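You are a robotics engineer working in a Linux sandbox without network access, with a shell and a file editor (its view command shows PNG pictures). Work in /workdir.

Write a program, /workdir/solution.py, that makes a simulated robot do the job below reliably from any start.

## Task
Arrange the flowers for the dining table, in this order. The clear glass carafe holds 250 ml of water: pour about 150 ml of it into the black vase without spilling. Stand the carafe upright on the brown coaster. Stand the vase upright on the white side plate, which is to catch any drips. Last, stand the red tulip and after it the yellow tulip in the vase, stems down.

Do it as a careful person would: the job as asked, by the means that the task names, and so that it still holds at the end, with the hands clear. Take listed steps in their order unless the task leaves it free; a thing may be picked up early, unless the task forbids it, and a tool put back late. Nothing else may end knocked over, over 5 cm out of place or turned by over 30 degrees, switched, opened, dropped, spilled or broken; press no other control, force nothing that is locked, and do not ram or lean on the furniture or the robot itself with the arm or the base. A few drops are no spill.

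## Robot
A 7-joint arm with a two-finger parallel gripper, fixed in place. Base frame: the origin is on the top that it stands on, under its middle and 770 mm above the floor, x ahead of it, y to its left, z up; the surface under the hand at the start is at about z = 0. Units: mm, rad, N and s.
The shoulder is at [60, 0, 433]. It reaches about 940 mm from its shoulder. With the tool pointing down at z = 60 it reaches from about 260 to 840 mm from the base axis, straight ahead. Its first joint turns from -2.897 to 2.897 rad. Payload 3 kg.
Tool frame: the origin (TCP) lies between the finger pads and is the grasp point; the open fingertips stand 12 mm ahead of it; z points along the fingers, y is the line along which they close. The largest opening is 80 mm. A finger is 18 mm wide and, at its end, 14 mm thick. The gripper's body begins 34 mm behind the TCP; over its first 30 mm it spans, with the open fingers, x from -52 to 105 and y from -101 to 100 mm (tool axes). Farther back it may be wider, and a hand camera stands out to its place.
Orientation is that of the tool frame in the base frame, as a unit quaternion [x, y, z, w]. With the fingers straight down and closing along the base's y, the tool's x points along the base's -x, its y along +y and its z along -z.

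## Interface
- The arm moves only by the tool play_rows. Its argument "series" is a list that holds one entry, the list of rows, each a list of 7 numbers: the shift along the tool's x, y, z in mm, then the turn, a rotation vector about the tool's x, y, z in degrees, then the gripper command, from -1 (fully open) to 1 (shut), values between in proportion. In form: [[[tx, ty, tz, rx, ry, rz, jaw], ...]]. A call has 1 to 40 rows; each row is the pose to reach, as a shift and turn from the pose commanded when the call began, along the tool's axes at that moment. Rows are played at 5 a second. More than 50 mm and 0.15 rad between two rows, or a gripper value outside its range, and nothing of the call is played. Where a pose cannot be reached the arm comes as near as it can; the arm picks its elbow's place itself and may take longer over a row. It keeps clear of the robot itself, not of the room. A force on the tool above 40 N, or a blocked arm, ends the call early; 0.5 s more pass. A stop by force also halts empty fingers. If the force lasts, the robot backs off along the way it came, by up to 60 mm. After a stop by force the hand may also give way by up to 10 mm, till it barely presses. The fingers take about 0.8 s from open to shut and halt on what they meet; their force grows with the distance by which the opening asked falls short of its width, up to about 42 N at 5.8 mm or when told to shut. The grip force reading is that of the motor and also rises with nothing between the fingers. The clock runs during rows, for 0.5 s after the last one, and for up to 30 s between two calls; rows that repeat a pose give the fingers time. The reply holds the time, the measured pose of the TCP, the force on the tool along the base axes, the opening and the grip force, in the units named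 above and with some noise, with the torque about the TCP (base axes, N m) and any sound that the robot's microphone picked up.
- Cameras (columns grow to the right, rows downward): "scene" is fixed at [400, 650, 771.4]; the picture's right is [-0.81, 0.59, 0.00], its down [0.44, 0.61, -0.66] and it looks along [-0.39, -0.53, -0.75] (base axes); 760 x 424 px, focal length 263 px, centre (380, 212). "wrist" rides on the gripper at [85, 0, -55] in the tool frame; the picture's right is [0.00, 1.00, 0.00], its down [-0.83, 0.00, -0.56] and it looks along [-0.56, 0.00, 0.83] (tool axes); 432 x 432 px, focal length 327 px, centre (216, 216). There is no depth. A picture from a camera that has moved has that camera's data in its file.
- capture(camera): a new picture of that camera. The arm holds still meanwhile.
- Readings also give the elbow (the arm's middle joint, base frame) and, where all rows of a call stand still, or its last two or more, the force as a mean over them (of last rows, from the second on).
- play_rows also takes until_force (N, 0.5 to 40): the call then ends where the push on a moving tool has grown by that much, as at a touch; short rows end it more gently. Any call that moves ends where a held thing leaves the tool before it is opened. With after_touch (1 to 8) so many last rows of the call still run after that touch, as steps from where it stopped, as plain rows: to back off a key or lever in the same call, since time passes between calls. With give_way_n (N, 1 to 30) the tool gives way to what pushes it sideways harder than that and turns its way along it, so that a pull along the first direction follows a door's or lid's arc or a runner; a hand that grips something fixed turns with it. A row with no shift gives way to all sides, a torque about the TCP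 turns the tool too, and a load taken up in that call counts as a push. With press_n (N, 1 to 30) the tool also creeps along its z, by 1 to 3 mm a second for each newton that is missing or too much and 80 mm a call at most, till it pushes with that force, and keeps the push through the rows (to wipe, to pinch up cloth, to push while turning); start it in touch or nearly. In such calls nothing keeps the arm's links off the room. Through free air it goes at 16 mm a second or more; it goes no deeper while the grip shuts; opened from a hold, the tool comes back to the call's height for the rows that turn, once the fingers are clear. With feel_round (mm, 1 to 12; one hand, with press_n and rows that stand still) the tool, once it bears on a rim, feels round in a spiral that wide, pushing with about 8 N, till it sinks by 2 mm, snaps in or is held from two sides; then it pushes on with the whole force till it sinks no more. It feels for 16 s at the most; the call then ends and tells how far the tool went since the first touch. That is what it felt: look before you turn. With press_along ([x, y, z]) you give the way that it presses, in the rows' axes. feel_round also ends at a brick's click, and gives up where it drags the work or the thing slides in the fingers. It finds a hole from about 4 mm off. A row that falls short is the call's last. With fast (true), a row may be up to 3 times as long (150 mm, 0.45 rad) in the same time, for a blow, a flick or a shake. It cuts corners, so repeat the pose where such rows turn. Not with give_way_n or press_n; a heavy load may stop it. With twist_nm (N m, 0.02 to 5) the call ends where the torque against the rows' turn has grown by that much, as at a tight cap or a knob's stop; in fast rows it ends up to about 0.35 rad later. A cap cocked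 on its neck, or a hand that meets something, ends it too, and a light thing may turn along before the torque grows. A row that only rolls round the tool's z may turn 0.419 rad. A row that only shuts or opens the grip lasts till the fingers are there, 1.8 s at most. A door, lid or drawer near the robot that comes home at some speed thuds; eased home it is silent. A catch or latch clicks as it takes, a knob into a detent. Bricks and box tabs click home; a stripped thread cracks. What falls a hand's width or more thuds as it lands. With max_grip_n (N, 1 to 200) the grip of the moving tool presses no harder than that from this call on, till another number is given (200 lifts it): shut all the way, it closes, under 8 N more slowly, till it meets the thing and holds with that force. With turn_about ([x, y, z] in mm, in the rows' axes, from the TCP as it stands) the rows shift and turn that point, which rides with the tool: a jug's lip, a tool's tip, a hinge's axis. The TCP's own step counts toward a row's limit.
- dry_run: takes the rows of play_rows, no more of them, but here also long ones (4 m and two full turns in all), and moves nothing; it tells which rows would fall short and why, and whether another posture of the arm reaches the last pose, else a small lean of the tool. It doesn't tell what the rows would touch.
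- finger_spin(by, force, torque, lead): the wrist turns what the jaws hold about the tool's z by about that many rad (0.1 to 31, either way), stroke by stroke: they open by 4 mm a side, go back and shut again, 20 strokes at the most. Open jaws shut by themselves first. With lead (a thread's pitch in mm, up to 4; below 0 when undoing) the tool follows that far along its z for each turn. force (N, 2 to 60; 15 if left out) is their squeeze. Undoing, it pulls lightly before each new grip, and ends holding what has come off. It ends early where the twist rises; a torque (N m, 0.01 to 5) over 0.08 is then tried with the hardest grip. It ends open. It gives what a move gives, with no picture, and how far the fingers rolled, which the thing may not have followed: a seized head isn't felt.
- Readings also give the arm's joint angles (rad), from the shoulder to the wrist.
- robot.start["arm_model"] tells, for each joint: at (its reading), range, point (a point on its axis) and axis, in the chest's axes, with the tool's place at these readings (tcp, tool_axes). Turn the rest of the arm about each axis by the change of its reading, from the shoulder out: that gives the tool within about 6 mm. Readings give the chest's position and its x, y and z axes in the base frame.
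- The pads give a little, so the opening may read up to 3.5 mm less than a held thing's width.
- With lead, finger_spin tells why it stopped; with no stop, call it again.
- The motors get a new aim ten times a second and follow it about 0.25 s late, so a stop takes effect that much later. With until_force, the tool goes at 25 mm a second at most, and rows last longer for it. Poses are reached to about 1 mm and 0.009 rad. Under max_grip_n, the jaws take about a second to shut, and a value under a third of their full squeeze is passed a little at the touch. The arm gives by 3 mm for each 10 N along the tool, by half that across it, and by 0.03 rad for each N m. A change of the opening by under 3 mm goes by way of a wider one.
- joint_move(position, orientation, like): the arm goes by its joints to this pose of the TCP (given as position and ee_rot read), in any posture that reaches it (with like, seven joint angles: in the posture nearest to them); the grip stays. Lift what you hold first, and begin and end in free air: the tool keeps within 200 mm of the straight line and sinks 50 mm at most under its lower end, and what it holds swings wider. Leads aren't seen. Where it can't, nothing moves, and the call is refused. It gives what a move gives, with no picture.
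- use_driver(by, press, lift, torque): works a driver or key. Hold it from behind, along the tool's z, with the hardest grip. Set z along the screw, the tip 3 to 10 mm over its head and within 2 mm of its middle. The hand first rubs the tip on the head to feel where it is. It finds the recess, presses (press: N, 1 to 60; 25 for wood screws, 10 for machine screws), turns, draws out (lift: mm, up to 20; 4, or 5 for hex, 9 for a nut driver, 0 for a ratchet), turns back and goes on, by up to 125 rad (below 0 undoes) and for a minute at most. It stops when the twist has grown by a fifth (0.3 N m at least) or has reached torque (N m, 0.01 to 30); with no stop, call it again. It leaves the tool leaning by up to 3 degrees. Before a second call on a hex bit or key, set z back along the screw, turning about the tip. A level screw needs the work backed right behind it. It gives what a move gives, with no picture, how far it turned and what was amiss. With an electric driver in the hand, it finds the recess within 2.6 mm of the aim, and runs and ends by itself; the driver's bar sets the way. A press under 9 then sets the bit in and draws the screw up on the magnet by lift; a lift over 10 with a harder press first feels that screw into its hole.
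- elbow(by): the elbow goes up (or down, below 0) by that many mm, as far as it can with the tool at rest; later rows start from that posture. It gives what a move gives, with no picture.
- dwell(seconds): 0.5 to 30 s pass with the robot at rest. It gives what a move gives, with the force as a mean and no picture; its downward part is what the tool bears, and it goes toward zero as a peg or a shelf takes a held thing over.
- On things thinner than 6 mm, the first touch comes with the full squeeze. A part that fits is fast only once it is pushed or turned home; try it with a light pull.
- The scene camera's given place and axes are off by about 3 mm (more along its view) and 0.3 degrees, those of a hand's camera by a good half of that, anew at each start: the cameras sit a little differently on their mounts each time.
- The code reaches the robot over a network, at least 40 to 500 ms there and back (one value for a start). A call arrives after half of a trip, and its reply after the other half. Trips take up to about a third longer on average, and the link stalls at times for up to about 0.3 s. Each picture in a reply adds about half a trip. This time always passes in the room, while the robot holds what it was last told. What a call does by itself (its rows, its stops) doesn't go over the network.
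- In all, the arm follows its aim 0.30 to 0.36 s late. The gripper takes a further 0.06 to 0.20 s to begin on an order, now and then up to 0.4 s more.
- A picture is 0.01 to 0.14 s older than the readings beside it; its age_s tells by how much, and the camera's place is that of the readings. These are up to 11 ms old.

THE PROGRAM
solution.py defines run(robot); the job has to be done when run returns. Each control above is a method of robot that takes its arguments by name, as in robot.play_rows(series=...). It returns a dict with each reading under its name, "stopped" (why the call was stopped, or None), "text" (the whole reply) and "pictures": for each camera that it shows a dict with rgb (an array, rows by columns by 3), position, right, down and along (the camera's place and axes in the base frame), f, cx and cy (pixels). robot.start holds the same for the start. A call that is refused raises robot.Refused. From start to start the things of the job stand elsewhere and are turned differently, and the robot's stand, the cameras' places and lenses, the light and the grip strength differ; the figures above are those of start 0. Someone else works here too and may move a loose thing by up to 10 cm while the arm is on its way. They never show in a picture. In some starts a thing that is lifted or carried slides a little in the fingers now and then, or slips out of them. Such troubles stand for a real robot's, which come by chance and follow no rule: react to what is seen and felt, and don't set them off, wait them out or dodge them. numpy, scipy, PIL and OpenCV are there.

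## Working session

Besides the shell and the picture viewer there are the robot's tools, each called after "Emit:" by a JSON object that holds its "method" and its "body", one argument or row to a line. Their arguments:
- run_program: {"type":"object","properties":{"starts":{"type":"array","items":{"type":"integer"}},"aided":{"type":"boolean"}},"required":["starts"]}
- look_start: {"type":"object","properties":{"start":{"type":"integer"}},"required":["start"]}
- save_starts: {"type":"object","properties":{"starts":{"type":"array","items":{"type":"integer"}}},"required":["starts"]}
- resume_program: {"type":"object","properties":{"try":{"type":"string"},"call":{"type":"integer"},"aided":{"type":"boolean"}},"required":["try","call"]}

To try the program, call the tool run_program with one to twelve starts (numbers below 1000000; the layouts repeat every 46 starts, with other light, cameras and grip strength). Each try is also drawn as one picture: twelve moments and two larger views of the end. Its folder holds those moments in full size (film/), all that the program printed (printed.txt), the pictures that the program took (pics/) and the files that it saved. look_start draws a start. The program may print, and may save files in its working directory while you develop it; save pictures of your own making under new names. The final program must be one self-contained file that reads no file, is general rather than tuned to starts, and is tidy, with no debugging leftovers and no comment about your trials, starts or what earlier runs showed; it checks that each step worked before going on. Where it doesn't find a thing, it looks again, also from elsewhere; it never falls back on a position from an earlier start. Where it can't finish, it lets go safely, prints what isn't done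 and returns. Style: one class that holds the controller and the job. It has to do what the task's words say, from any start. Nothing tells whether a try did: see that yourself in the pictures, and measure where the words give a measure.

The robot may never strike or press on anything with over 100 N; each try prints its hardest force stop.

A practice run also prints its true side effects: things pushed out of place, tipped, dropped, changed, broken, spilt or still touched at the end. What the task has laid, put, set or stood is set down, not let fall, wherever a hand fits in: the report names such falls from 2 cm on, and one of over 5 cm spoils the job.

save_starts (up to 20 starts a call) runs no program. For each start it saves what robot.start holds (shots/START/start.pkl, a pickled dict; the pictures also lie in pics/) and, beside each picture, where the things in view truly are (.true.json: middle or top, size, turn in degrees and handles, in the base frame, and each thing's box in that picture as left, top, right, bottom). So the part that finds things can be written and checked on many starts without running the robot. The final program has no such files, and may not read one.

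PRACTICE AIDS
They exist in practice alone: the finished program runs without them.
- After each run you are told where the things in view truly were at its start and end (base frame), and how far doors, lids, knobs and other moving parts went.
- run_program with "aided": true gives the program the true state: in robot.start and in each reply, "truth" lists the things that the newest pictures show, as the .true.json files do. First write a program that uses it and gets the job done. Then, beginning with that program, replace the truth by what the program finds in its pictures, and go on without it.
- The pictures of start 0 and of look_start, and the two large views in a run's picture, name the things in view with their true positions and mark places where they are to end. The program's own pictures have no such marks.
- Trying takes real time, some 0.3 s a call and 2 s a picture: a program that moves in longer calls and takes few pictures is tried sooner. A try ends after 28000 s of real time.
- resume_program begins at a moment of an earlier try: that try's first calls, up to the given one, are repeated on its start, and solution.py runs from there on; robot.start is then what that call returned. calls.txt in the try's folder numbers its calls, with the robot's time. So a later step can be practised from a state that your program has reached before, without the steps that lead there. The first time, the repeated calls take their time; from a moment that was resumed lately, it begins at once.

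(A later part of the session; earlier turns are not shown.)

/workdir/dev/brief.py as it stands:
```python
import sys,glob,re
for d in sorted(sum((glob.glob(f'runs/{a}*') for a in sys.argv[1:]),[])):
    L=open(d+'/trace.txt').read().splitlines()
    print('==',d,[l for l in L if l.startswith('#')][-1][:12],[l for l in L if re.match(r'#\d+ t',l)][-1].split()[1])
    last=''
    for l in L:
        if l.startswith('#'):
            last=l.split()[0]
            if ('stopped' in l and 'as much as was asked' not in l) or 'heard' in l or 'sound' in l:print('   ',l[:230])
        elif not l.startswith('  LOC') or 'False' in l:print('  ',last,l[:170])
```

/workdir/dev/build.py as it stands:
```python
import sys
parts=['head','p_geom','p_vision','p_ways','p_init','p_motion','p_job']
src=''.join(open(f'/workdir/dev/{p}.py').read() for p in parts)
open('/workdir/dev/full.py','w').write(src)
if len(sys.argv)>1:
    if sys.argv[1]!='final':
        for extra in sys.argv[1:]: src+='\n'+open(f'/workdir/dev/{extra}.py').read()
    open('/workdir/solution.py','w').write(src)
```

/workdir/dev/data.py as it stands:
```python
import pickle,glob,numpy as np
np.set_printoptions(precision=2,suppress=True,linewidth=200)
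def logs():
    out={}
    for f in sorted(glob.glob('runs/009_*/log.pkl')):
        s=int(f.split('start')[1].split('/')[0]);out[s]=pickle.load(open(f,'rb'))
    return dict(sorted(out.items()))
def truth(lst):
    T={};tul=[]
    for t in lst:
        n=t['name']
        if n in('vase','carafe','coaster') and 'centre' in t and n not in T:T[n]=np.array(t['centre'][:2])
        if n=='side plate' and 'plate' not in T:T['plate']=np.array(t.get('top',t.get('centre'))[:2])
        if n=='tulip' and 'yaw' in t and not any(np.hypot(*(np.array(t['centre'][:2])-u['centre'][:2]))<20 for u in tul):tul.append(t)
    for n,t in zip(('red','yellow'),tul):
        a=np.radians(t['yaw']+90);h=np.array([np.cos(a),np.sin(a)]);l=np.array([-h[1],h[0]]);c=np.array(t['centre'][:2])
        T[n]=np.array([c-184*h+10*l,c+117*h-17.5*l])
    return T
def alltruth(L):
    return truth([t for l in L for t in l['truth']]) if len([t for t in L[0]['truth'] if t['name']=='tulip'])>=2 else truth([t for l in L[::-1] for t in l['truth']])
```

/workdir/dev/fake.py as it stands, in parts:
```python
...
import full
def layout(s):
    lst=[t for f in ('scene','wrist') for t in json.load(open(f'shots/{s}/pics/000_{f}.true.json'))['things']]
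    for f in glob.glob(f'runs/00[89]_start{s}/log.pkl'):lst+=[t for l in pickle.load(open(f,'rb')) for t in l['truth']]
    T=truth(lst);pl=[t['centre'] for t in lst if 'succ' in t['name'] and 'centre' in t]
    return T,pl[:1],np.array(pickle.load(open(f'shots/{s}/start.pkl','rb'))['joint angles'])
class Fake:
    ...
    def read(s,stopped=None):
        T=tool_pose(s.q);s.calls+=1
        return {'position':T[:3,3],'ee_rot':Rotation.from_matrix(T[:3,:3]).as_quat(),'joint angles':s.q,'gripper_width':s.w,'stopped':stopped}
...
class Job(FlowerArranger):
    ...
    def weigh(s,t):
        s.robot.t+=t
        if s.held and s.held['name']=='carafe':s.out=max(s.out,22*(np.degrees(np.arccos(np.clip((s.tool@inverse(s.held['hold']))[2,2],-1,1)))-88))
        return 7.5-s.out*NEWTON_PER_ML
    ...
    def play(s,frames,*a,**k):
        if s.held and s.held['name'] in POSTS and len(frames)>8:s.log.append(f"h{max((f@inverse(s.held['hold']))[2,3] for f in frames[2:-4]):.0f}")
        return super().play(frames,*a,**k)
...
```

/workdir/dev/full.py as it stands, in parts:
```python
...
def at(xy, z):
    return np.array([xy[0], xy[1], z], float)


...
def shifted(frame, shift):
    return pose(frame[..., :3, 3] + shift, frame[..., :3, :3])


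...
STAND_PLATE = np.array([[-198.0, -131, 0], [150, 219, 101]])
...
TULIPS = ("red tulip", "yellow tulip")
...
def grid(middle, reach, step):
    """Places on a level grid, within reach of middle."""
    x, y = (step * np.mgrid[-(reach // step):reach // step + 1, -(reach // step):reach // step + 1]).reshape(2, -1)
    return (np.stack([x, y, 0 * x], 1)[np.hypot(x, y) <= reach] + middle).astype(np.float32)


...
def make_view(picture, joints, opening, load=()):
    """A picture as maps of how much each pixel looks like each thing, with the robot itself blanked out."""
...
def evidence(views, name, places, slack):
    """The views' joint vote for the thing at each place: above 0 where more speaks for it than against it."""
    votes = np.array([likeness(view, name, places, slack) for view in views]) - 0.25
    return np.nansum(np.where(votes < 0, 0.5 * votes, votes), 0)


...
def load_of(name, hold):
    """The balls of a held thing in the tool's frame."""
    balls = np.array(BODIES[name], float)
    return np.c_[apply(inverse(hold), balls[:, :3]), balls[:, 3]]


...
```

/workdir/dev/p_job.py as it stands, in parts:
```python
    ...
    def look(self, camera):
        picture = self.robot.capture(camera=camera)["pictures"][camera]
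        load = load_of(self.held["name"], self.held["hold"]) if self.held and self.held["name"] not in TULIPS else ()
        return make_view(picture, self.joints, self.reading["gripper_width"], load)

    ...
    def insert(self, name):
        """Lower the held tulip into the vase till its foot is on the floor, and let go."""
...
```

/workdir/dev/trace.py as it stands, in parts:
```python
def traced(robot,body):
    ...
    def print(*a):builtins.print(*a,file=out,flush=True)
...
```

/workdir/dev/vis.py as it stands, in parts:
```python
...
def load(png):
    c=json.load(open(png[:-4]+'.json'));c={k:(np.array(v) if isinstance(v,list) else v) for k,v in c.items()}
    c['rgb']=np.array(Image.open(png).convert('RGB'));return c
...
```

```bash
cd /workdir; cat dev/trace.py; cat dev/show.py; python3 - <<'EOF'
s=open('dev/fake.py').read()
s=s.replace("def layout(s):","full.trace_hanging=lambda *a:np.eye(4)\ndef layout(s):")
open('dev/fake.py','w').write(s)
EOF
python3 dev/build.py; time python3 dev/fake.py 2>&1 | cut -c1-200
```

```text
def traced(robot,body):
    import pickle,sys,traceback,time,copy
    import builtins
    out=open('trace.txt','w')
    def print(*a):builtins.print(*a,file=out,flush=True)
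    def both(*a):print(*a);builtins.print(*a)
    globals()['print']=both
    np.set_printoptions(precision=1,suppress=True,linewidth=250)
    log=[];snaps={};state={'n':0,'truth':{}}
    def chain():
        f=sys._getframe(2);out=[]
        while f and f.f_code.co_name not in('run','traced'):
            if f.f_code.co_name not in('call','<lambda>','<listcomp>','look'):out.append(f.f_code.co_name)
            f=f.f_back
        return '/'.join(out[::-1][-3:])
    def brief(tr):
        out='';k=0;seen=set()
        for t in tr or []:
            n=t['name'];c=t.get('centre',t.get('top'))
            if c is None or (n,tuple(c)) in seen:continue
            seen.add((n,tuple(c)))
            if n=='tulip':k+=1;n+=str(k)
            elif any(m==n for m,cc in seen if cc!=tuple(c)):continue
            v=(*c,t.get('tilt',0))
            if state['truth'].get(n)!=v:out+=f" {n}({c[0]:.0f},{c[1]:.0f},{c[2]:.0f} t{t.get('tilt',0)})"
            state['truth'][n]=v
        return out
    class Proxy:
        Refused=robot.Refused;start=robot.start
        def __getattr__(s,name):
            def f(**k):
                snaps[state['n']]={a:(b if a in('table','votes') else copy.deepcopy(b)) for a,b in job.__dict__.items() if a not in('robot','reading','sighting')}
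                r=getattr(robot,name)(**k);state['n']+=1;c=chain()
                if name=='capture':
                    log.append(dict(n=state['n'],tag=c,cam=k['camera'],pic=r['pictures'][k['camera']],q=job.joints,width=job.reading['gripper_width'],truth=r.get('truth'),held=dict(job.held) if job.held else None,places=dict(job.places),headings=dict(job.headings),tool=job.tool))
                    print(f"#{state['n']} PIC{len(log)-1} {k['camera']} {c}"+brief(r.get('truth')))
                else:
                    print(f"#{state['n']} t{r['clock']:.0f} {c} p{np.array(r['position'])} F{np.array(r.get('mean force',r['force']))} M{np.array(r['moment'])*100} w{r['gripper_width']}",(r['stopped'] or '')[:110],*[l for l in r['text'].splitlines() if 'sound' in l or 'heard' in l],brief(r.get('truth')))
                return r
            return f
    job=FlowerArranger(Proxy())
    sig=job.sighting
    def sighting(views,name,reach):
        r=sig(views,name,reach);print('  LOC',name,r[0],f'{np.degrees(r[1]):.0f} v{r[2]:.2f}','False' if r[2]<.4 and reach>20 and len(views[0]['hidden'][0])<500 else '');return r
    job.sighting=sighting
    try:body(job)
    except Exception:traceback.print_exc(file=sys.stdout)
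    for l in log:l['pic']={k:v for k,v in l['pic'].items()}
    pickle.dump(log,open('log.pkl','wb'))
    pickle.dump(snaps,open('snaps.pkl','wb'))
def run(robot):traced(robot,lambda job:job.run())
import sys,pickle;sys.path.insert(0,'dev')
from full import *;from mont import mont
def view_of(l):
    return make_view(l['pic'],l['q'],l['width'],load_of(l['held']['name'],l['held']['hold']) if l['held'] else ())
if __name__=='__main__':
    L=pickle.load(open(f'runs/{sys.argv[1]}/log.pkl','rb'));ims=[];labs=[]
    for k in map(int,sys.argv[4:]):
        l=L[k];v=view_of(l);im=l['pic']['rgb'].copy()
        cs,_=cv2.findContours(np.uint8(v['hidden']),cv2.RETR_LIST,cv2.CHAIN_APPROX_NONE);cv2.drawContours(im,cs,-1,(0,128,255),1)
        ims.append(im);labs.append(f"{k} {l['tag']}")
    mont(ims,'dev/m.png',int(sys.argv[2]),float(sys.argv[3]),labs)
 0   17s sim 329s calls 98 pics 32 cara 0.27 h42 h173 h221 h42 vase 0.64 h42 red 0.36 the 0.20 yell 0.83 the 0.56 | all done
 1   11s sim 318s calls 98 pics 32 cara 0.25 h173 h221 vase 0.12 h42 red 0.27 the 0.20 yell 0.64 the 0.56 | all done
 2   11s sim 302s calls 91 pics 32 cara 0.56 h173 h221 h245 vase 0.12 h42 red 0.25 the 0.13 yell 0.56 the 0.50 | all done
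 3   12s sim 301s calls 92 pics 32 cara 0.27 h173 h221 h42 vase 0.14 h42 red 0.18 the 0.13 yell 0.52 the 0.47 | all done
 4   21s sim 370s calls 126 pics 42 cara 0.31 h42 h173 h221 h42 vase 0.32 h42 red 0.69 red 0.28 the 0.20 yell 0.96 yell 0.63 the 0.55 | all done
 5   11s sim 317s calls 96 pics 32 cara 0.28 h42 h173 h221 h42 vase 0.25 h42 red 0.31 the 0.20 yell 0.78 the 0.55 | all done
 6   10s sim 302s calls 91 pics 32 cara 0.60 h173 h221 h245 vase 0.14 h42 red 0.19 the 0.14 yell 0.54 the 0.48 | all done
 7   11s sim 324s calls 105 pics 37 cara 0.35 h173 h221 h42 vase 0.12 h42 red 0.32 the 0.20 yell 0.69 yell 0.63 the 0.54 | all done
 8   12s sim 330s calls 100 pics 32 cara 0.34 h42 h173 h221 vase 0.46 h140 red 0.27 the 0.20 yell 0.64 the 0.56 | all done
 9   12s sim 315s calls 96 pics 32 cara 0.33 h42 h173 h221 h42 vase 0.09 h42 red 0.32 the 0.19 yell 0.62 the 0.55 | all done
10   11s sim 308s calls 94 pics 32 cara 0.25 h42 h173 h221 h42 vase 0.10 h42 red 0.27 the 0.19 yell 0.65 the 0.55 | all done
11   12s sim 341s calls 109 pics 37 cara 0.25 h42 h173 h221 h42 vase 0.09 h42 red 0.45 the 0.20 yell 0.95 yell 0.58 the 0.51 | all done
12   12s sim 323s calls 99 pics 32 cara 0.24 h42 h173 h221 h42 vase 0.19 h42 red 0.31 the 0.24 yell 0.73 the 0.59 | all done
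13   11s sim 317s calls 95 pics 32 cara 0.38 h173 h221 h42 vase 0.13 h42 red 0.32 the 0.20 yell 0.62 the 0.55 | all done
14   21s sim 332s calls 101 pics 32 cara 0.64 h173 h221 h42 vase 0.51 h42 red 0.37 the 0.20 yell 0.81 the 0.56 | all done
15   14s sim 334s calls 108 pics 37 cara 0.57 h42 h173 h221 vase 0.11 h42 red 0.60 the 0.21 yell 0.80 yell 0.65 the 0.53 | all done
16   10s sim 348s calls 113 pics 37 cara 0.50 h42 h173 h221 h42 vase 0.12 h42 red 0.58 the 0.20 yell 0.80 yell 0.63 the 0.53 | all done
17   11s sim 321s calls 98 pics 32 cara 0.35 h42 h173 h221 vase 0.30 h42 red 0.29 the 0.21 yell 0.64 the 0.57 | all done
18   12s sim 337s calls 110 pics 37 cara 0.32 h173 h221 h42 vase 0.16 h42 red 0.43 the 0.21 yell 0.80 yell 0.62 the 0.54 | all done
19   12s sim 296s calls 90 pics 32 cara 0.23 h173 h221 h42 vase 0.11 h42 red 0.26 the 0.19 yell 0.62 the 0.55 | all done
20   11s sim 307s calls 92 pics 32 cara 0.25 h173 h221 h42 vase 0.09 h42 red 0.25 the 0.17 yell 0.60 the 0.53 | all done
21   12s sim 315s calls 96 pics 32 cara 0.27 h42 h173 h221 vase 0.10 h42 red 0.30 the 0.18 yell 0.64 the 0.55 | all done
22   11s sim 305s calls 93 pics 32 cara 0.25 h173 h221 h42 vase 0.10 h42 red 0.27 the 0.19 yell 0.62 the 0.55 | all done
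23   12s sim 322s calls 105 pics 37 cara 0.25 h173 h221 h42 vase 0.11 h42 red 0.32 the 0.19 yell 0.69 yell 0.63 the 0.54 | all done
24   11s sim 314s calls 95 pics 32 cara 0.28 h42 h173 h221 h42 vase 0.38 h42 red 0.28 the 0.20 yell 0.64 the 0.56 | all done
25   12s sim 298s calls 90 pics 32 cara 0.56 h245 h173 h221 vase 0.12 h42 red 0.25 the 0.15 yell 0.56 the 0.50 | all done
26   11s sim 312s calls 95 pics 32 cara 0.24 h173 h221 h42 vase 0.14 h42 red 0.27 the 0.20 yell 0.66 the 0.55 | all done
27   12s sim 332s calls 108 pics 37 cara 0.27 h42 h173 h221 h42 vase 0.11 h42 red 0.45 the 0.18 yell 0.79 yell 0.77 the 0.53 | all done
28   13s sim 323s calls 105 pics 37 cara 0.27 h42 h173 h221 h42 vase 0.11 h42 red 0.49 the 0.20 yell 0.80 yell 0.63 the 0.53 | all done
29   12s sim 330s calls 107 pics 37 cara 0.42 h42 h173 h221 h42 vase 0.11 h42 red 0.32 the 0.20 yell 0.69 yell 0.63 the 0.54 | all done
30    9s sim 305s calls 93 pics 32 cara 0.30 h173 h221 h42 vase 0.07 h42 red 0.25 the 0.13 yell 0.54 the 0.49 | all done
31   11s sim 314s calls 94 pics 32 cara 0.27 h42 h173 h221 h42 vase 0.39 h42 red 0.32 the 0.21 yell 0.80 the 0.56 | all done
32   11s sim 336s calls 101 pics 32 cara 0.25 h173 h221 h42 vase 0.20 h42 red 0.32 the 0.22 yell 0.73 the 0.63 | all done
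33   14s sim 346s calls 110 pics 37 cara 0.62 h42 h173 h221 h140 vase 0.33 h42 red 0.42 the 0.18 yell 0.69 yell 0.65 the 0.54 | all done
34   12s sim 321s calls 96 pics 32 cara 0.26 h173 h221 h42 vase 0.10 h42 red 0.32 the 0.20 yell 0.66 the 0.55 | all done
35   11s sim 304s calls 91 pics 32 cara 0.56 h140 h173 h221 h42 vase 0.10 h42 red 0.19 the 0.14 yell 0.68 the 0.62 | all done
real	3m46.490s
user	7m14.259s
sys	0m3.395s
```

```bash
cd /workdir; python3 dev/build.py trace
```

```text
(no output)
```

Emit:
{"method": "run_program", "body": {
  "starts": [5,6,9,11,14,15],
  "aided": true
}}

```text
start 5: the program ran to its end; ended at 448 s after 193 calls; force stops 0; side effects: none; picture: runs/014_start5/film.png
truly, at the start (base frame, mm): carafe middle [284.0, 458.0, 125.0], turned 35.0 degrees; vase middle [484.0, 316.0, 100.0], turned 102.0 degrees; coaster middle [102.0, 565.0, 3.0], turned 149.0 degrees; side plate top [40.0, 299.0, 6.0], turned -22.0 degrees; tulip middle [531.0, 90.0, 8.0], turned -90.0 degrees; tulip middle [531.0, -21.0, 9.0], turned -90.0 degrees
truly, at the end (base frame, mm): carafe middle [108.0, 572.0, 131.0], turned -124.0 degrees; vase middle [40.0, 301.0, 106.0], turned 135.0 degrees; coaster middle [101.0, 564.0, 3.0], turned 149.0 degrees; tulip middle [56.0, 284.0, 183.0], turned -17.0 degrees; tulip middle [39.0, 281.0, 186.0], turned -107.0 degrees
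poured 143 ml
all done

start 6: the program ran to its end; ended at 383 s after 187 calls; force stops 0; side effects: none; picture: runs/014_start6/film.png
truly, at the start (base frame, mm): carafe middle [176.0, 378.0, 125.0], turned -61.0 degrees; vase middle [347.0, 326.0, 100.0], turned 5.0 degrees; coaster middle [383.0, 171.0, 3.0], turned -24.0 degrees; side plate top [629.0, 306.0, 6.0], turned -171.0 degrees; tulip middle [169.0, 510.0, 8.0], turned 90.0 degrees; vase top [347.0, 326.0, 8.0], turned 5.0 degrees; tulip middle [169.0, 621.0, 9.0], turned 90.0 degrees
truly, at the end (base frame, mm): carafe middle [384.0, 171.0, 131.0], turned 179.0 degrees; vase middle [629.0, 304.0, 106.0], turned 4.0 degrees; coaster middle [383.0, 171.0, 3.0], turned -24.0 degrees; tulip middle [611.0, 320.0, 183.0], turned 157.0 degrees; tulip middle [637.0, 330.0, 187.0], turned 94.0 degrees
poured 155 ml
all done

start 9: the program ran to its end; ended at 429 s after 192 calls; force stops 0; side effects: none; picture: runs/014_start9/film.png
truly, at the start (base frame, mm): carafe middle [516.0, -181.0, 125.0], turned -4.0 degrees; vase middle [470.0, 40.0, 100.0], turned -19.0 degrees; coaster middle [559.0, 308.0, 3.0], turned 178.0 degrees; side plate top [277.0, 222.0, 6.0], turned 27.0 degrees; tulip middle [439.0, -312.0, 8.0], turned -135.0 degrees; tulip middle [361.0, -390.0, 9.0], turned -135.0 degrees
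truly, at the end (base frame, mm): carafe middle [559.0, 310.0, 131.0], turned 55.0 degrees; vase middle [275.0, 223.0, 106.0], turned 4.0 degrees; coaster middle [560.0, 307.0, 3.0], turned 178.0 degrees; side plate top [277.0, 222.0, 6.0], turned 27.0 degrees; tulip middle [285.0, 203.0, 183.0], turned -6.0 degrees; vase top [275.0, 223.0, 14.0], turned 4.0 degrees; tulip middle [259.0, 199.0, 195.0], turned -130.0 degrees
poured 145 ml
all done

start 11: the program ran to its end; ended at 413 s after 211 calls; force stops 0; side effects: none; picture: runs/014_start11/film.png
truly, at the start (base frame, mm): carafe middle [584.0, 481.0, 125.0], turned -49.0 degrees; vase middle [478.0, 126.0, 100.0], turned -44.0 degrees; coaster middle [370.0, 476.0, 3.0], turned -50.0 degrees; side plate top [373.0, -81.0, 6.0], turned 170.0 degrees; tulip middle [736.0, 156.0, 8.0], turned -45.0 degrees; tulip middle [814.0, 78.0, 9.0], turned -45.0 degrees
truly, at the end (base frame, mm): carafe middle [365.0, 472.0, 131.0], turned -9.0 degrees; vase middle [374.0, -81.0, 106.0], turned -84.0 degrees; coaster middle [370.0, 476.0, 3.0], turned -50.0 degrees; tulip middle [354.0, -90.0, 183.0], turned -103.0 degrees; tulip middle [364.0, -104.0, 186.0], turned -89.0 degrees
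poured 150 ml
all done

start 14: the program ran to its end; ended at 438 s after 202 calls; force stops 0; side effects: none; picture: runs/014_start14/film.png
truly, at the start (base frame, mm): carafe middle [400.0, 502.0, 125.0], turned -161.0 degrees; vase middle [392.0, 226.0, 100.0], turned 171.0 degrees; coaster middle [82.0, 235.0, 3.0], turned 82.0 degrees; side plate top [230.0, -138.0, 6.0], turned -9.0 degrees; tulip middle [665.0, 156.0, 8.0], turned -45.0 degrees; tulip middle [743.0, 78.0, 9.0], turned -45.0 degrees
truly, at the end (base frame, mm): carafe middle [88.0, 275.0, 131.0], turned -91.0 degrees; vase middle [230.0, -137.0, 106.0], turned 129.0 degrees; coaster middle [82.0, 235.0, 3.0], turned 82.0 degrees; side plate top [230.0, -138.0, 6.0], turned -9.0 degrees; tulip middle [207.0, -139.0, 183.0], turned -124.0 degrees; vase top [230.0, -137.0, 14.0], turned 129.0 degrees; tulip middle [214.0, -153.0, 186.0], turned -39.0 degrees
poured 148 ml
all done

start 15: the program ran to its end; ended at 460 s after 232 calls; force stops 0; side effects: none; picture: runs/014_start15/film.png
truly, at the start (base frame, mm): carafe middle [707.0, -182.0, 125.0], turned -102.0 degrees; vase middle [460.0, -310.0, 100.0], turned 139.0 degrees; coaster middle [360.0, -136.0, 3.0], turned -96.0 degrees; side plate top [55.0, -300.0, 6.0], turned -68.0 degrees; tulip middle [531.0, -510.0, 8.0], turned -90.0 degrees; tulip middle [531.0, -621.0, 9.0], turned -90.0 degrees
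truly, at the end (base frame, mm): carafe middle [359.0, -139.0, 131.0], turned 128.0 degrees; vase middle [59.0, -301.0, 106.0], turned 160.0 degrees; coaster middle [360.0, -135.0, 3.0], turned -96.0 degrees; tulip middle [35.0, -300.0, 182.0], turned -163.0 degrees; tulip middle [41.0, -283.0, 185.0], turned 163.0 degrees
poured 145 ml
trying to stand the vase on the plate: the vase slipped out of the fingers
all done
```

```bash
cd /workdir; python3 dev/brief.py 014; grep -n "slipped" -B14 -A22 runs/014_start15/trace.txt | cut -c1-220
```

```text
== runs/014_start11 #211 PIC42 s t413
   #71 poured 150 ml
   #211 all done
== runs/014_start14 #202 PIC37 s t438
   #73 poured 148 ml
   #202 all done
== runs/014_start15 #232 PIC47 s t460
   #72 poured 145 ml
    #116 t258 stand_on/carry/play p[ 440.3 -444.9  227.9] F[-0.7 -0.2 -0.5] M[ 0. -1.  2.] w0.0 stopped in row 4: the held thing left the tool; the commanded pose is now the measured one  vase(451,-429,100 t0)
   #116 trying to stand the vase on the plate: the vase slipped out of the fingers
   #232 all done
== runs/014_start5 #193 PIC37 s t447
   #74 poured 143 ml
   #193 all done
== runs/014_start6 #187 PIC37 s t383
   #69 poured 155 ml
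   #187 all done
== runs/014_start9 #192 PIC37 s t428
   #26   LOC carafe [ 515.8 -179.7    0. ] 0 v0.34 False
   #72 poured 145 ml
   #192 all done
121-#104 t242 pick_up/reach_in/play p[ 461.9 -347.9  186.4] F[ 0.1 -0.1 -0.6] M[1. 4. 0.] w39.9  
122-#105 t244 move_to_mat/pick_up/set_opening p[ 460.9 -348.   186.4] F[-0.4  0.4  0.1] M[-31.  -3.   3.] w8.3   vase(461,-308,100 t0)
123-#106 t246 move_to_mat/pick_up/play p[ 461.2 -348.6  211.3] F[ 1.3  1.7 -6. ] M[11. -6.  1.] w6.8   vase(460,-311,103 t4)
124-#107 t247 pick_up/balance/weigh p[ 461.2 -348.5  211.4] F[ 0.1  0.9 -6.3] M[14. -7. -1.] w6.8   vase(460,-310,103 t4)
125-#108 t248 pick_up/balance/weigh p[ 461.2 -348.5  211.4] F[-0.1  1.1 -6.2] M[ 8. -7.  1.] w6.8  
126-#109 t250 pick_up/balance/weigh p[ 461.2 -348.5  211.4] F[-0.1  0.8 -6.2] M[ 9. -3.  3.] w6.8  
127-#110 t251 pick_up/balance/weigh p[ 461.2 -348.5  211.4] F[ 0.2  0.9 -5.7] M[14. -5. -2.] w6.8  
128-#111 t252 pick_up/balance/weigh p[ 461.2 -348.5  211.4] F[ 0.4  1.1 -5.9] M[11. -5.  3.] w6.8  
129-#112 t253 pick_up/balance/weigh p[ 461.2 -348.5  211.4] F[ 0.1  1.  -6. ] M[15. -4.  0.] w6.8  
130-#113 t255 balance/settle/play p[ 450.5 -441.6  218.5] F[ 0.8  1.7 -7.5] M[-14.   1.  -2.] w7.2   vase(450,-409,107 t11)
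131-#114 t257 balance/settle/play p[ 450.  -442.5  218.3] F[ 0.  -2.   1.2] M[-12.  -5.  -3.] w7.2   vase(450,-410,107 t10)
132-#115 PIC23 scene stand_on/carry/watch
133-  LOC red tulip [ 662.3 -488.     0. ] 10 v0.00 
134-#116 t258 stand_on/carry/play p[ 440.3 -444.9  227.9] F[-0.7 -0.2 -0.5] M[ 0. -1.  2.] w0.0 stopped in row 4: the held thing left the tool; the commanded pose is now the measured one  vase(451,-429,100 t0)
135:trying to stand the vase on the plate: the vase slipped out of the fingers
136-#117 t262 look_at/go_to_best/travel p[  23.1 -339.3  345.6] F[-0.4  0.2 -0.4] M[ 3.  2. -2.] w0.0  
137-#118 PIC24 wrist move_to_mat/find/look_at
138-  LOC plate [  57.  -300.5    0. ] 0 v0.75 
139-#119 t264 look_at/go_to_best/travel p[ 204.3 -442.8  373.2] F[-0.6  0.5 -0.8] M[1. 1. 1.] w0.0  
140-#120 t266 look_at/go_to_best/travel p[ 449.3 -417.3  378.7] F[ 0.1 -0.6  0.5] M[-3.  1. -4.] w0.0  
141-#121 PIC25 wrist move_to_mat/find/look_at
142-  LOC vase [ 454.4 -429.8    0. ] 0 v0.71 
143-#122 t271 pick_up/go_to_best/travel p[ 429.9 -472.7  275.9] F[ 0.5 -0.7  0.1] M[ 3. -3. -2.] w0.0  
144-#123 t272 move_to_mat/pick_up/set_opening p[ 430.  -472.7  275.9] F[-0.1 -0.3  0.1] M[1. 2. 0.] w40.1  
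145-#124 PIC26 scene move_to_mat/pick_up/watch
146-#125 PIC27 wrist attempt/move_to_mat/pick_up
147-  LOC vase [ 453.3 -427.7    0. ] 0 v0.73 
148-#126 t274 pick_up/reach_in/play p[ 428.5 -471.2  225.7] F[0.  0.  0.7] M[-4.  1.  1.] w40.1  
149-#127 t277 pick_up/reach_in/play p[ 433.5 -462.7  186.7] F[ 0.7 -0.7  0. ] M[ 0. -3. -1.] w40.1  
150-#128 t279 move_to_mat/pick_up/set_opening p[ 433.1 -462.6  186.6] F[-1.7  0.6  0. ] M[-24.  13.   6.] w8.6   vase(452,-428,100 t0)
151-#129 t280 move_to_mat/pick_up/play p[ 432.6 -462.   211.9] F[-0.1  0.5 -9. ] M[-29.  21.  -3.] w8.6   vase(452,-427,126 t1)
152-#130 t282 pick_up/balance/weigh p[ 432.5 -462.1  211.6] F[-0.1  0.3 -9.9] M[-33.  17.   0.] w8.6   vase(452,-427,125 t1)
153-#131 t283 pick_up/balance/weigh p[ 432.5 -462.1  211.7] F[ 0.2  0.  -9.5] M[-34.  20.  -2.] w8.6  
154-#132 t284 pick_up/balance/weigh p[ 432.5 -462.1  211.7] F[ 0.1 -0.2 -9.4] M[-32.  19.   0.] w8.6  
155-#133 t285 pick_up/balance/weigh p[ 432.5 -462.1  211.7] F[-0.  -0.2 -9.6] M[-31.  18.  -2.] w8.6  
156-#134 t286 pick_up/balance/weigh p[ 432.5 -462.1  211.7] F[-0.   0.  -9.4] M[-32.  17.   0.] w8.6  
157-#135 t287 pick_up/balance/weigh p[ 432.5 -462.1  211.7] F[ 0.2 -0.1 -9.6] M[-34.  22.   3.] w8.6  
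```

View /workdir/runs/014_start14/film.png

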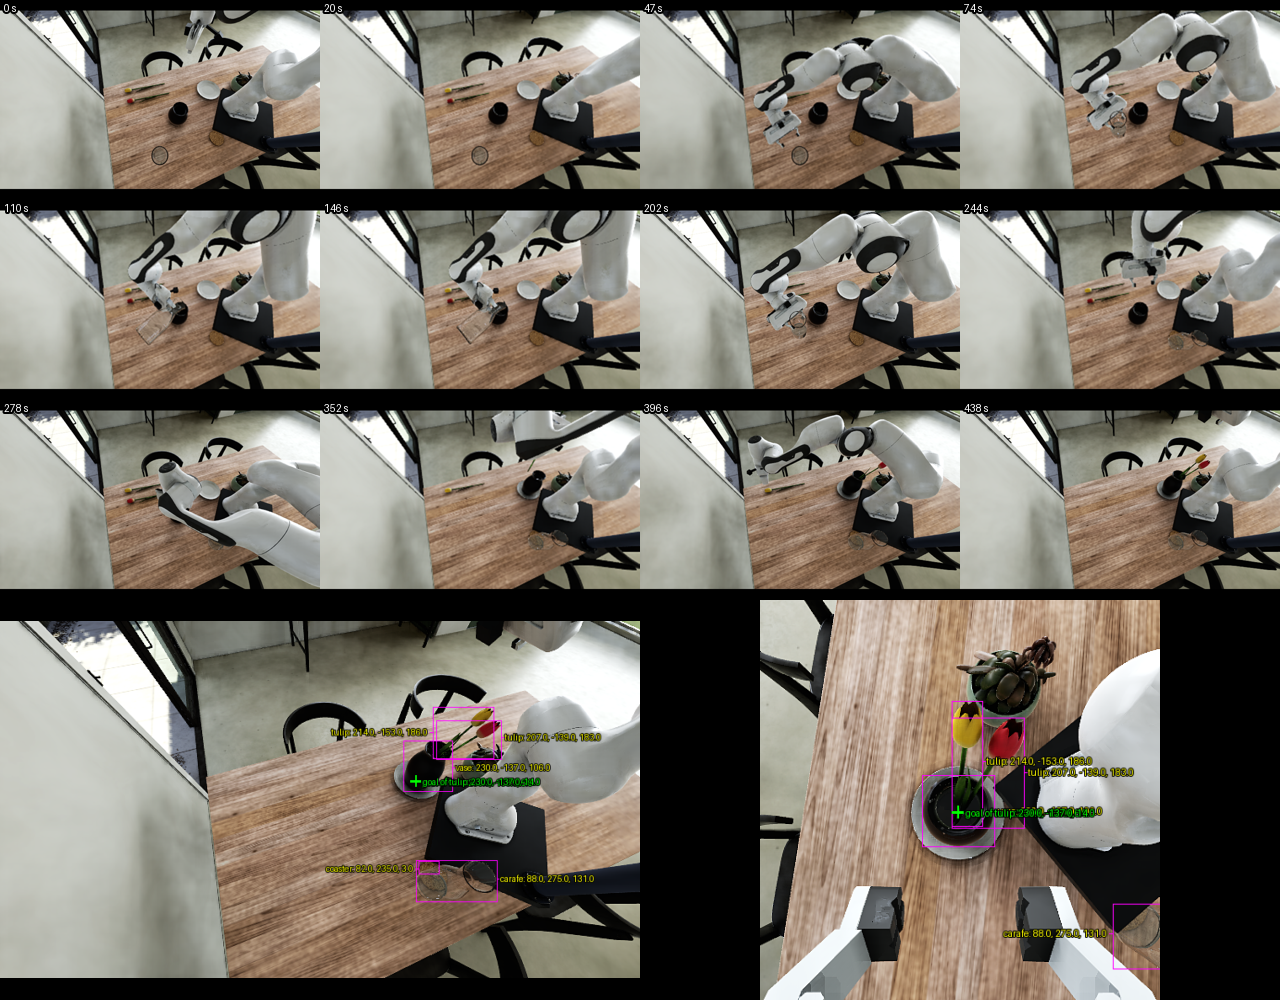

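```bash
cd /workdir; cat > dev/t3.py <<'EOF'
import sys,glob,re,numpy as np
for d in sorted(sum((glob.glob(f'runs/{a}*') for a in sys.argv[1:]),[])):
    L=open(d+'/trace.txt').read().splitlines();out=[];grp=[];w0=None
    for l in L:
        m=re.match(r'#(\d+) t\d+ (\S+) p\[(.*?)\] F\[(.*?)\] M\[(.*?)\] w([\d.]+)',l)
        if not m:continue
        if m[2].endswith('pick_up/set_opening'):w0=float(m[6])
        if 'balance/weigh' in m[2]:
            grp.append([float(x) for x in (m[4]+' '+m[5]+' '+m[6]).split()]);tag=m[2].split('/')[0][:4];t=re.findall(r'(?:vase|carafe)\(\S+,(\d+) t(\d+)',l)
            if len(grp)==1:t0=t
        elif grp:
            g=np.mean(grp,0);out.append(f"{tag} {-g[2]:.1f}N r{10*np.hypot(g[3],g[4])/-g[2]:.0f} dw{g[6]-w0:+.1f}");grp=[]
    print(d[5:],' | '.join(out))
EOF
python3 dev/t3.py 012 013 014
```

```text
012_start0 pick 7.6N r1 dw+0.0 | pour 7.7N r2 dw+0.1 | stan 6.0N r6 dw-0.8 | pick 9.5N r39 dw-0.0 | stan 9.6N r41 dw-0.0
012_start2 
012_start3 pick 7.6N r1 dw-1.1 | pour 7.5N r4 dw-1.1 | stan 6.2N r12 dw-1.9 | pick 9.4N r40 dw+0.8 | stan 9.4N r37 dw+0.8
012_start4 pick 7.6N r1 dw-0.1 | pour 7.5N r2 dw-0.1 | stan 6.1N r9 dw-0.6 | pick 9.4N r38 dw-0.0 | stan 9.5N r36 dw-0.1
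013_start10 pick 7.6N r2 dw-0.0 | pour 7.5N r1 dw-0.0 | stan 6.0N r2 dw-0.4 | pick 9.4N r42 dw-0.2 | stan 9.6N r43 dw-0.2
013_start2 pick 7.7N r2 dw-0.7 | pour 7.6N r2 dw-0.7 | stan 6.0N r8 dw-0.7 | pick 9.5N r40 dw-0.1 | stan 9.6N r42 dw-0.1
013_start4 pick 7.6N r1 dw-0.4 | pour 7.6N r1 dw-0.4 | stan 6.1N r0 dw+0.0 | pick 9.5N r40 dw+0.0 | stan 9.5N r37 dw+0.3
013_start5 pick 7.5N r6 dw-0.7 | pour 7.5N r7 dw-1.3 | stan 6.1N r6 dw-1.5 | pick 9.5N r41 dw+0.0 | stan 9.5N r31 dw+0.0
013_start7 pick 7.5N r3 dw-0.6 | pour 7.6N r1 dw-0.7 | stan 6.0N r3 dw-0.9 | pick 9.6N r42 dw-0.4 | stan 9.5N r42 dw-0.4
013_start8 pick 7.6N r1 dw+0.0 | pour 7.5N r1 dw+0.0 | stan 6.1N r6 dw-0.3 | pick 9.5N r40 dw+0.0 | stan 9.7N r40 dw-0.1
014_start11 pick 7.5N r2 dw-0.9 | pour 7.6N r3 dw-1.1 | stan 6.1N r3 dw-0.9 | pick 9.5N r29 dw+1.0 | stan 9.5N r29 dw+0.6
014_start14 pick 7.6N r4 dw+0.0 | pour 7.5N r3 dw+0.0 | stan 6.1N r7 dw-0.1 | pick 9.5N r42 dw-0.5 | stan 9.5N r42 dw-0.5
014_start15 pick 7.5N r3 dw-0.0 | pour 7.5N r3 dw-0.2 | stan 6.0N r5 dw-0.9 | pick 6.0N r21 dw-1.5 | pick 9.6N r39 dw+0.0 | stan 9.5N r38 dw-0.1
014_start5 pick 7.6N r5 dw-1.1 | pour 7.5N r3 dw-1.1 | stan 6.0N r10 dw-2.0 | pick 9.5N r43 dw-0.2 | stan 9.4N r39 dw-0.2
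014_start6 pick 7.5N r2 dw+0.0 | pour 7.5N r4 dw+0.2 | stan 6.2N r5 dw-0.1 | pick 9.5N r41 dw-0.2 | stan 9.6N r42 dw-0.2
014_start9 pick 7.5N r1 dw+0.0 | pour 7.6N r2 dw-1.0 | stan 6.0N r5 dw-1.0 | pick 9.4N r39 dw+0.0 | stan 9.6N r39 dw+0.0
```

```bash
cd /workdir; cat > dev/t4.py <<'EOF'
import sys,glob,re,pickle,numpy as np
for d in sorted(sum((glob.glob(f'runs/{a}*') for a in sys.argv[1:]),[])):
    L=open(d+'/trace.txt').read().splitlines();last={};out=[];held=0
    S=pickle.load(open(d+'/snaps.pkl','rb'));touched=set()
    for l in L:
        m=re.match(r'#(\d+) ',l)
        if not m:continue
        h=S.get(int(m[1])-1,{}).get('held')
        if h:touched.add(h['name'].split()[-1])
        for n,x,y,z,t in re.findall(r'([a-z ]+?)\d?\((-?\d+),(-?\d+),(-?\d+) t(\d+)',l):
            n=n.strip().split()[-1];p=np.array([x,y],float)
            if n in touched:continue
            if n in last and min(np.linalg.norm(p-q) for q in last[n])>6 and (n!='tulip' or len(last[n])>1):out.append(f'#{m[1]} {n} {last[n][-1]}->{p}')
            last.setdefault(n,[])
            if not any((p==q).all() for q in last[n]):last[n].append(p)
    print(d[5:],out)
EOF
python3 dev/t4.py 012 013 014 | cut -c1-300; grep -c . runs/014_start5/calls.txt; ls runs/014_start5
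```

```text
012_start0 []
012_start2 []
012_start3 []
012_start4 []
013_start10 []
013_start2 []
013_start4 []
013_start5 []
013_start7 []
013_start8 []
014_start11 []
014_start14 []
014_start15 []
014_start5 []
014_start6 []
014_start9 []
193
calls.txt
film
film.png
log.pkl
pics
printed.txt
snaps.pkl
solution.py
trace.txt
```

```bash
cd /workdir; cat dev/x.py; grep -n "stand_on" runs/014_start14/trace.txt | head -24 | cut -c1-170; python3 - <<'EOF'
import pickle,sys;sys.path.insert(0,'dev')
L=pickle.load(open('runs/014_start14/log.pkl','rb'))
print([(i,l['cam'][0],l['tag'][-22:]) for i,l in enumerate(L[:22])])
EOF
```

```text
def body(j):
    j.jaw=1.0
    w=j.reading['gripper_width']
    for d in (4,8,14,80-w):
        j.set_opening(w+d,3); j.weigh(1)
def run(robot):traced(robot,body)
90:#74 PIC16 scene stand_on/carry/watch carafe(463,381,215 t1)
93:#75 t208 stand_on/carry/play p[ 83.4 272.3 231.3] F[ 0.1  0.3 -6.3] M[ 7. -3.  1.] w54.9   carafe(81,267,159 t2)
94:#76 PIC17 scene stand_on/carry/watch
96:#77 t209 stand_on/balance/weigh p[ 83.5 272.3 231.3] F[ 0.1 -0.1 -6.2] M[ 3. -3.  0.] w54.9  
97:#78 t210 stand_on/balance/weigh p[ 83.5 272.3 231.3] F[ 0.1 -0.1 -6.3] M[3. 4. 0.] w54.9  
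98:#79 t212 stand_on/balance/weigh p[ 83.5 272.3 231.3] F[ 0.1 -0.1 -6.2] M[ 6.  1. -1.] w54.9  
99:#80 t213 stand_on/balance/weigh p[ 83.5 272.3 231.3] F[-0.   0.2 -6. ] M[ 4. -4.  4.] w54.9  
100:#81 t214 stand_on/balance/weigh p[ 83.5 272.3 231.3] F[-0.3 -0.2 -6. ] M[4. 1. 5.] w54.9  
101:#82 t215 stand_on/balance/weigh p[ 83.5 272.3 231.3] F[-0.2 -0.2 -6. ] M[ 5. -3.  0.] w54.9  
103:#84 t218 stand_on/settle/play p[ 83.1 274.3 231.7] F[-0.3  0.6 -6.4] M[ 1. -2. -1.] w54.9   carafe(80,274,160 t2)
104:#85 t219 stand_on/lower/play p[ 83.6 275.3 211.3] F[-0.2  0.1 -6.5] M[ 2.  0. -1.] w54.9   carafe(82,275,139 t1)
105:#86 t221 stand_on/lower/play p[ 83.2 273.8 204.1] F[-0.2 -0.4 -5. ] M[-2.  0.  1.] w54.9 stopped in row 7: the force on the tool changed by as much as was asked; the 
106:#87 t223 stand_on/hand_over_weight/weigh p[ 83.2 273.8 204.1] F[-0.3  0.1 -5.5] M[-2. -2.  2.] w54.9  
107:#88 t224 stand_on/hand_over_weight/play p[ 83.3 274.5 203.4] F[0.2 0.5 1.2] M[-12.   0.   0.] w54.9   carafe(81,274,132 t1)
108:#89 t226 stand_on/hand_over_weight/weigh p[ 83.4 274.4 203.4] F[0.3 0.3 0.1] M[-23.  -8.   2.] w54.9   carafe(81,273,132 t1)
109:#90 t228 stand_on/release/set_opening p[ 83.4 274.4 203.6] F[-0.1 -0.3 -1. ] M[-2.  1. -2.] w59.0   carafe(88,275,131 t1)
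110:#91 t229 stand_on/release/set_opening p[ 83.4 274.4 203.5] F[ 0.1 -0.1 -0.3] M[0. 0. 5.] w63.9   carafe(88,275,131 t0)
114:#95 PIC18 wrist stand_on/find/look_at
142:#118 PIC23 scene stand_on/carry/watch
144:#119 t284 stand_on/carry/play p[ 259.7 -164.   225.2] F[ 0.3 -0.2 -9.7] M[-28. -25.  -4.] w7.7   vase(230,-135,139 t2)
145:#120 PIC24 scene stand_on/carry/watch side plate(230,-138,10 t0)
147:#121 t285 stand_on/balance/weigh p[ 259.8 -163.9  225.3] F[ 0.2  0.  -9.5] M[-30. -28.   0.] w7.7  
148:#122 t286 stand_on/balance/weigh p[ 259.7 -163.9  225.3] F[-0.1  0.1 -9.3] M[-28. -31.   0.] w7.7  
149:#123 t288 stand_on/balance/weigh p[ 259.7 -163.9  225.3] F[-0.2  0.2 -9.4] M[-30. -28.  -2.] w7.7  
[(0, 'w', 'attempt/survey'), (1, 's', 'attempt/survey'), (2, 'w', 'attempt/survey'), (3, 'w', 'attempt/survey'), (4, 'w', 'attempt/survey'), (5, 'w', 'attempt/survey'), (6, 's', 'attempt/survey'), (7, 'w', 'ater_vase/find/look_at'), (8, 'w', 'ater_vase/find/look_at'), (9, 'w', 'ater_vase/find/look_at'), (10, 's', 'ter_vase/pick_up/watch'), (11, 'w', 'mpt/water_vase/pick_up'), (12, 'w', '_vase/pick_up/reach_in'), (13, 's', 'pour/carry/watch'), (14, 's', 'pour/carry/watch'), (15, 's', 'water_vase/pour/watch'), (16, 's', 'stand_on/carry/watch'), (17, 's', 'stand_on/carry/watch'), (18, 'w', 'stand_on/find/look_at'), (19, 'w', 've_to_mat/find/look_at'), (20, 'w', 've_to_mat/find/look_at'), (21, 's', 'e_to_mat/pick_up/watch')]
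```

```bash
cd /workdir; cat > dev/x.py <<'EOF'
def body(j):
    j.jaw=1.0
    t=j.tool
    print(j.play([shifted(t,np.array([0,-40.,0]))],step=1.5,touch=2))
    j.weigh(1);j.look('scene')
def run(robot):traced(robot,body)
EOF
python3 dev/build.py trace x; python3 dev/show.py 014_start14 3 1.0 7 18 20
```

```text
(no output)
```

Emit:
{"method": "resume_program", "body": {
  "try": "014_start14",
  "call": 85,
  "aided": true
}}

```text
start 14: the program ran to its end; ended at 224 s after 3 calls; force stops 0; side effects: carafe is still touched; picture: runs/015_start14/film.png
truly, at the start (base frame, mm): carafe middle [400.0, 502.0, 125.0], turned -161.0 degrees; vase middle [392.0, 226.0, 100.0], turned 171.0 degrees; coaster middle [82.0, 235.0, 3.0], turned 82.0 degrees; side plate top [230.0, -138.0, 6.0], turned -9.0 degrees; tulip middle [665.0, 156.0, 8.0], turned -45.0 degrees; tulip middle [743.0, 78.0, 9.0], turned -45.0 degrees
truly, at the end (base frame, mm): carafe middle [81.0, 260.0, 140.0], turned -84.0 degrees; vase middle [392.0, 226.0, 100.0], turned 171.0 degrees; side plate top [230.0, -138.0, 6.0], turned -9.0 degrees; tulip middle [665.0, 156.0, 8.0], turned -45.0 degrees; tulip middle [743.0, 78.0, 9.0], turned -45.0 degrees
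True
```

View /workdir/dev/m.png

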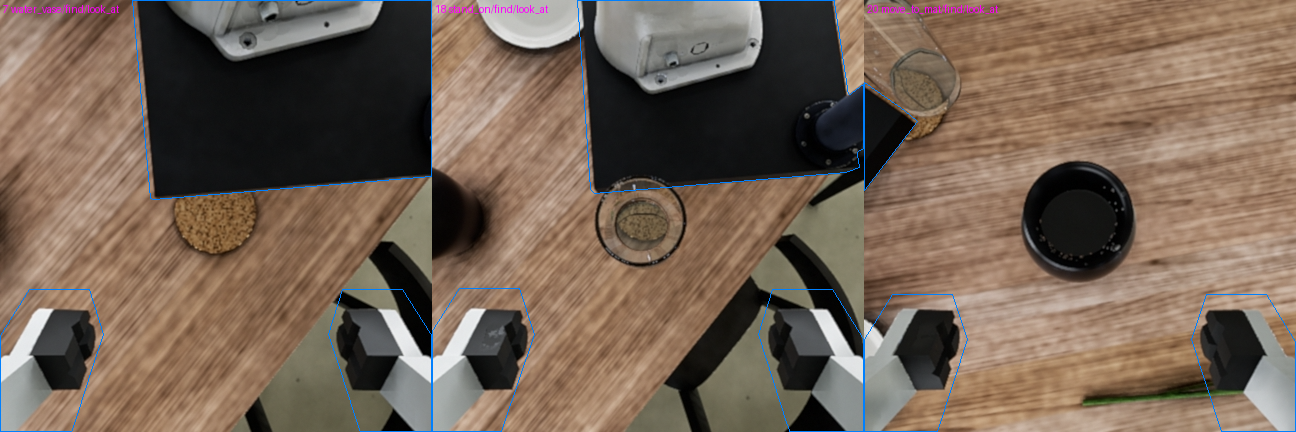

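```bash
cd /workdir; cat runs/015_start14/trace.txt | cut -c1-220; python3 - <<'EOF'
import pickle,sys,json;sys.path.insert(0,'dev')
import numpy as np
from fake import *
for s in range(36):
    T,pl,q=layout(s)
    o=[]
    for n,r in(('coaster',46),('plate',67)):
        p=at(T[n],6);near=np.clip(p,STAND_PLATE[0],STAND_PLATE[1]);d=np.linalg.norm((p-near)[:2])-r
        if d<30:o.append(f'{n} {p[:2]} gap {d:.0f}')
    if o:print(s,o)
EOF
```

```text
#1 t222 body/play p[ 83.2 259.9 211.9] F[-0.8  0.4 -6.6] M[-1.  0.  2.] w54.7 stopped in row 12: the force on the tool changed by as much as was asked; the commanded pose now lies on the r  carafe(81,260,140 t2) vase(392
True
#2 t224 body/weigh p[ 83.1 260.  211.8] F[ 0.1 -0.  -6.2] M[ 0.  0. -4.] w54.7  
#3 PIC0 scene body
0 ['plate [ 235. -100.] gap 18']
1 ['plate [ 47. 309.] gap 23']
5 ['plate [ 40. 299.] gap 13']
8 ['plate [ 50. 306.] gap 20']
12 ['plate [ 57. 304.] gap 18']
14 ['coaster [ 82. 235.] gap -30', 'plate [ 230. -138.] gap 13']
24 ['plate [  4. 293.] gap 7']
29 ['coaster [133. 284.] gap 19']
31 ['plate [ 33. 287.] gap 1']
```

```bash
cd /workdir; cat > dev/t5.py <<'EOF'
import sys,glob,re,pickle;sys.path.insert(0,'dev')
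from full import *
def view_of(l):
    return make_view(l['pic'],l['q'],l['width'],load_of(l['held']['name'],l['held']['hold']) if l['held'] and l['held']['name'] not in TULIPS else ())
for d in sorted(sum((glob.glob(f'runs/{a}*') for a in sys.argv[1:]),[])):
    L=pickle.load(open(d+'/log.pkl','rb'));out=[]
    for i,l in enumerate(L):
        if l['cam']!='scene' or not l['held']:continue
        n=l['held']['name'];t='vase' if 'pour' in l['tag'] or n in TULIPS else {'carafe':'coaster','vase':'plate'}[n]
        if 'pick_tulip' in l['tag']:continue
        here=evidence([view_of(l)],t,grid(l['places'][t],8,4),8)
        out.append(f"{t[0]}{i}:{here.max():.2f}")
    T=open(d+'/trace.txt').read()
    print(d[5:],' '.join(out),[z for z in re.findall(r'stand_on/lower/play p\[.*? ([\d.]+) *\] F.*stopped',T)])
EOF
python3 dev/t5.py 012 013 014
```

```text
012_start0 v13:0.44 v14:0.00 v15:0.00 c16:0.69 c17:0.00 p23:0.00 p24:0.00 v31:0.52 v39:0.50 ['202.2', '192.6']
012_start2  []
012_start3 v13:0.66 v14:0.66 v15:0.66 c16:0.00 c17:0.00 p23:0.75 p24:0.00 v31:0.57 v39:0.53 ['204.2', '195.6']
012_start4 v13:0.57 v14:0.00 v15:0.00 c16:0.94 c17:0.00 p23:0.51 p24:0.45 ['203.4', '194.1']
013_start10 v13:0.57 v14:0.57 v15:0.57 c16:0.75 c17:0.00 p25:0.75 p26:0.47 v33:0.40 v41:0.26 ['202.1', '193.7']
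013_start2 v13:0.00 v14:0.00 v15:0.00 c16:0.67 c17:0.00 p23:0.72 p24:0.73 v31:0.58 v39:0.54 ['202.4', '193.8']
013_start4 v13:0.54 v14:0.00 v15:0.00 c16:0.97 c17:0.00 p23:0.58 p24:0.43 v36:0.40 v49:0.35 ['203.6', '194.2']
013_start5 v13:0.69 v14:0.72 v15:0.00 c16:0.88 c17:0.00 p23:0.74 p24:0.00 v31:0.47 ['204.1', '206.7']
013_start7 v13:0.53 v14:0.00 v15:0.00 c16:1.00 c17:0.00 p23:0.65 p24:0.00 v31:0.58 ['203.6', '194.2']
013_start8 v13:0.59 v14:0.75 v15:0.00 c16:0.00 c17:0.00 p23:0.75 p24:0.00 v31:0.43 v39:0.44 ['203.1', '194.']
014_start11 v13:0.71 v14:0.71 v15:0.71 c16:0.98 c17:1.01 p23:0.75 p24:0.00 v29:0.66 v40:0.49 ['204.', '199.9']
014_start14 v13:0.55 v14:0.64 v15:0.36 c16:0.84 c17:0.00 p23:0.63 p24:0.00 v29:0.55 v35:0.49 ['204.1', '193.7']
014_start15 v13:0.71 v14:0.69 v15:0.69 c16:1.22 c17:0.00 p23:0.75 p28:0.75 p29:0.00 v34:0.49 v45:0.40 ['204.', '195.2']
014_start5 v13:0.69 v14:0.71 v15:0.00 c16:0.00 c17:0.00 p23:0.75 p24:0.00 v29:0.50 v35:0.46 ['206.2', '193.5']
014_start6 v13:0.72 v14:0.00 v15:0.00 c16:0.00 c17:0.00 p23:0.00 p24:0.00 v29:0.52 v35:0.45 ['202.6', '193.8']
014_start9 v13:0.65 v14:0.65 v15:0.66 c16:0.88 c17:0.00 p23:0.75 p24:0.00 v29:0.00 v35:0.48 ['204.4', '193.']
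```

```bash
cd /workdir; cat > dev/t6.py <<'EOF'
import sys,glob,re,pickle,json;sys.path.insert(0,'dev')
import numpy as np
for d in sorted(sum((glob.glob(f'runs/{a}*') for a in sys.argv[1:]),[])):
    s=int(d.split('start')[1]);L=pickle.load(open(d+'/log.pkl','rb'));out=[]
    T0=[t for f in ('scene','wrist') for t in json.load(open(f'shots/{s}/pics/000_{f}.true.json'))['things']]
    T1=[t for l in L[:9] for t in l['truth'] or []]
    for t in T0:
        c=t.get('centre',t.get('top'))
        ds=[np.linalg.norm(np.subtract(c,u.get('centre',u.get('top')))[:2]) for u in T1 if u['name']==t['name']]
        if c and ds and min(ds)>3:out.append((t['name'],c,round(min(ds))))
    print(d[5:],out)
EOF
python3 dev/t6.py 012 013 014
```

```text
012_start0 []
012_start2 []
012_start3 []
012_start4 []
013_start10 []
013_start2 []
013_start4 []
013_start5 []
013_start7 []
013_start8 []
014_start11 []
014_start14 []
014_start15 []
014_start5 []
014_start6 []
014_start9 []
```

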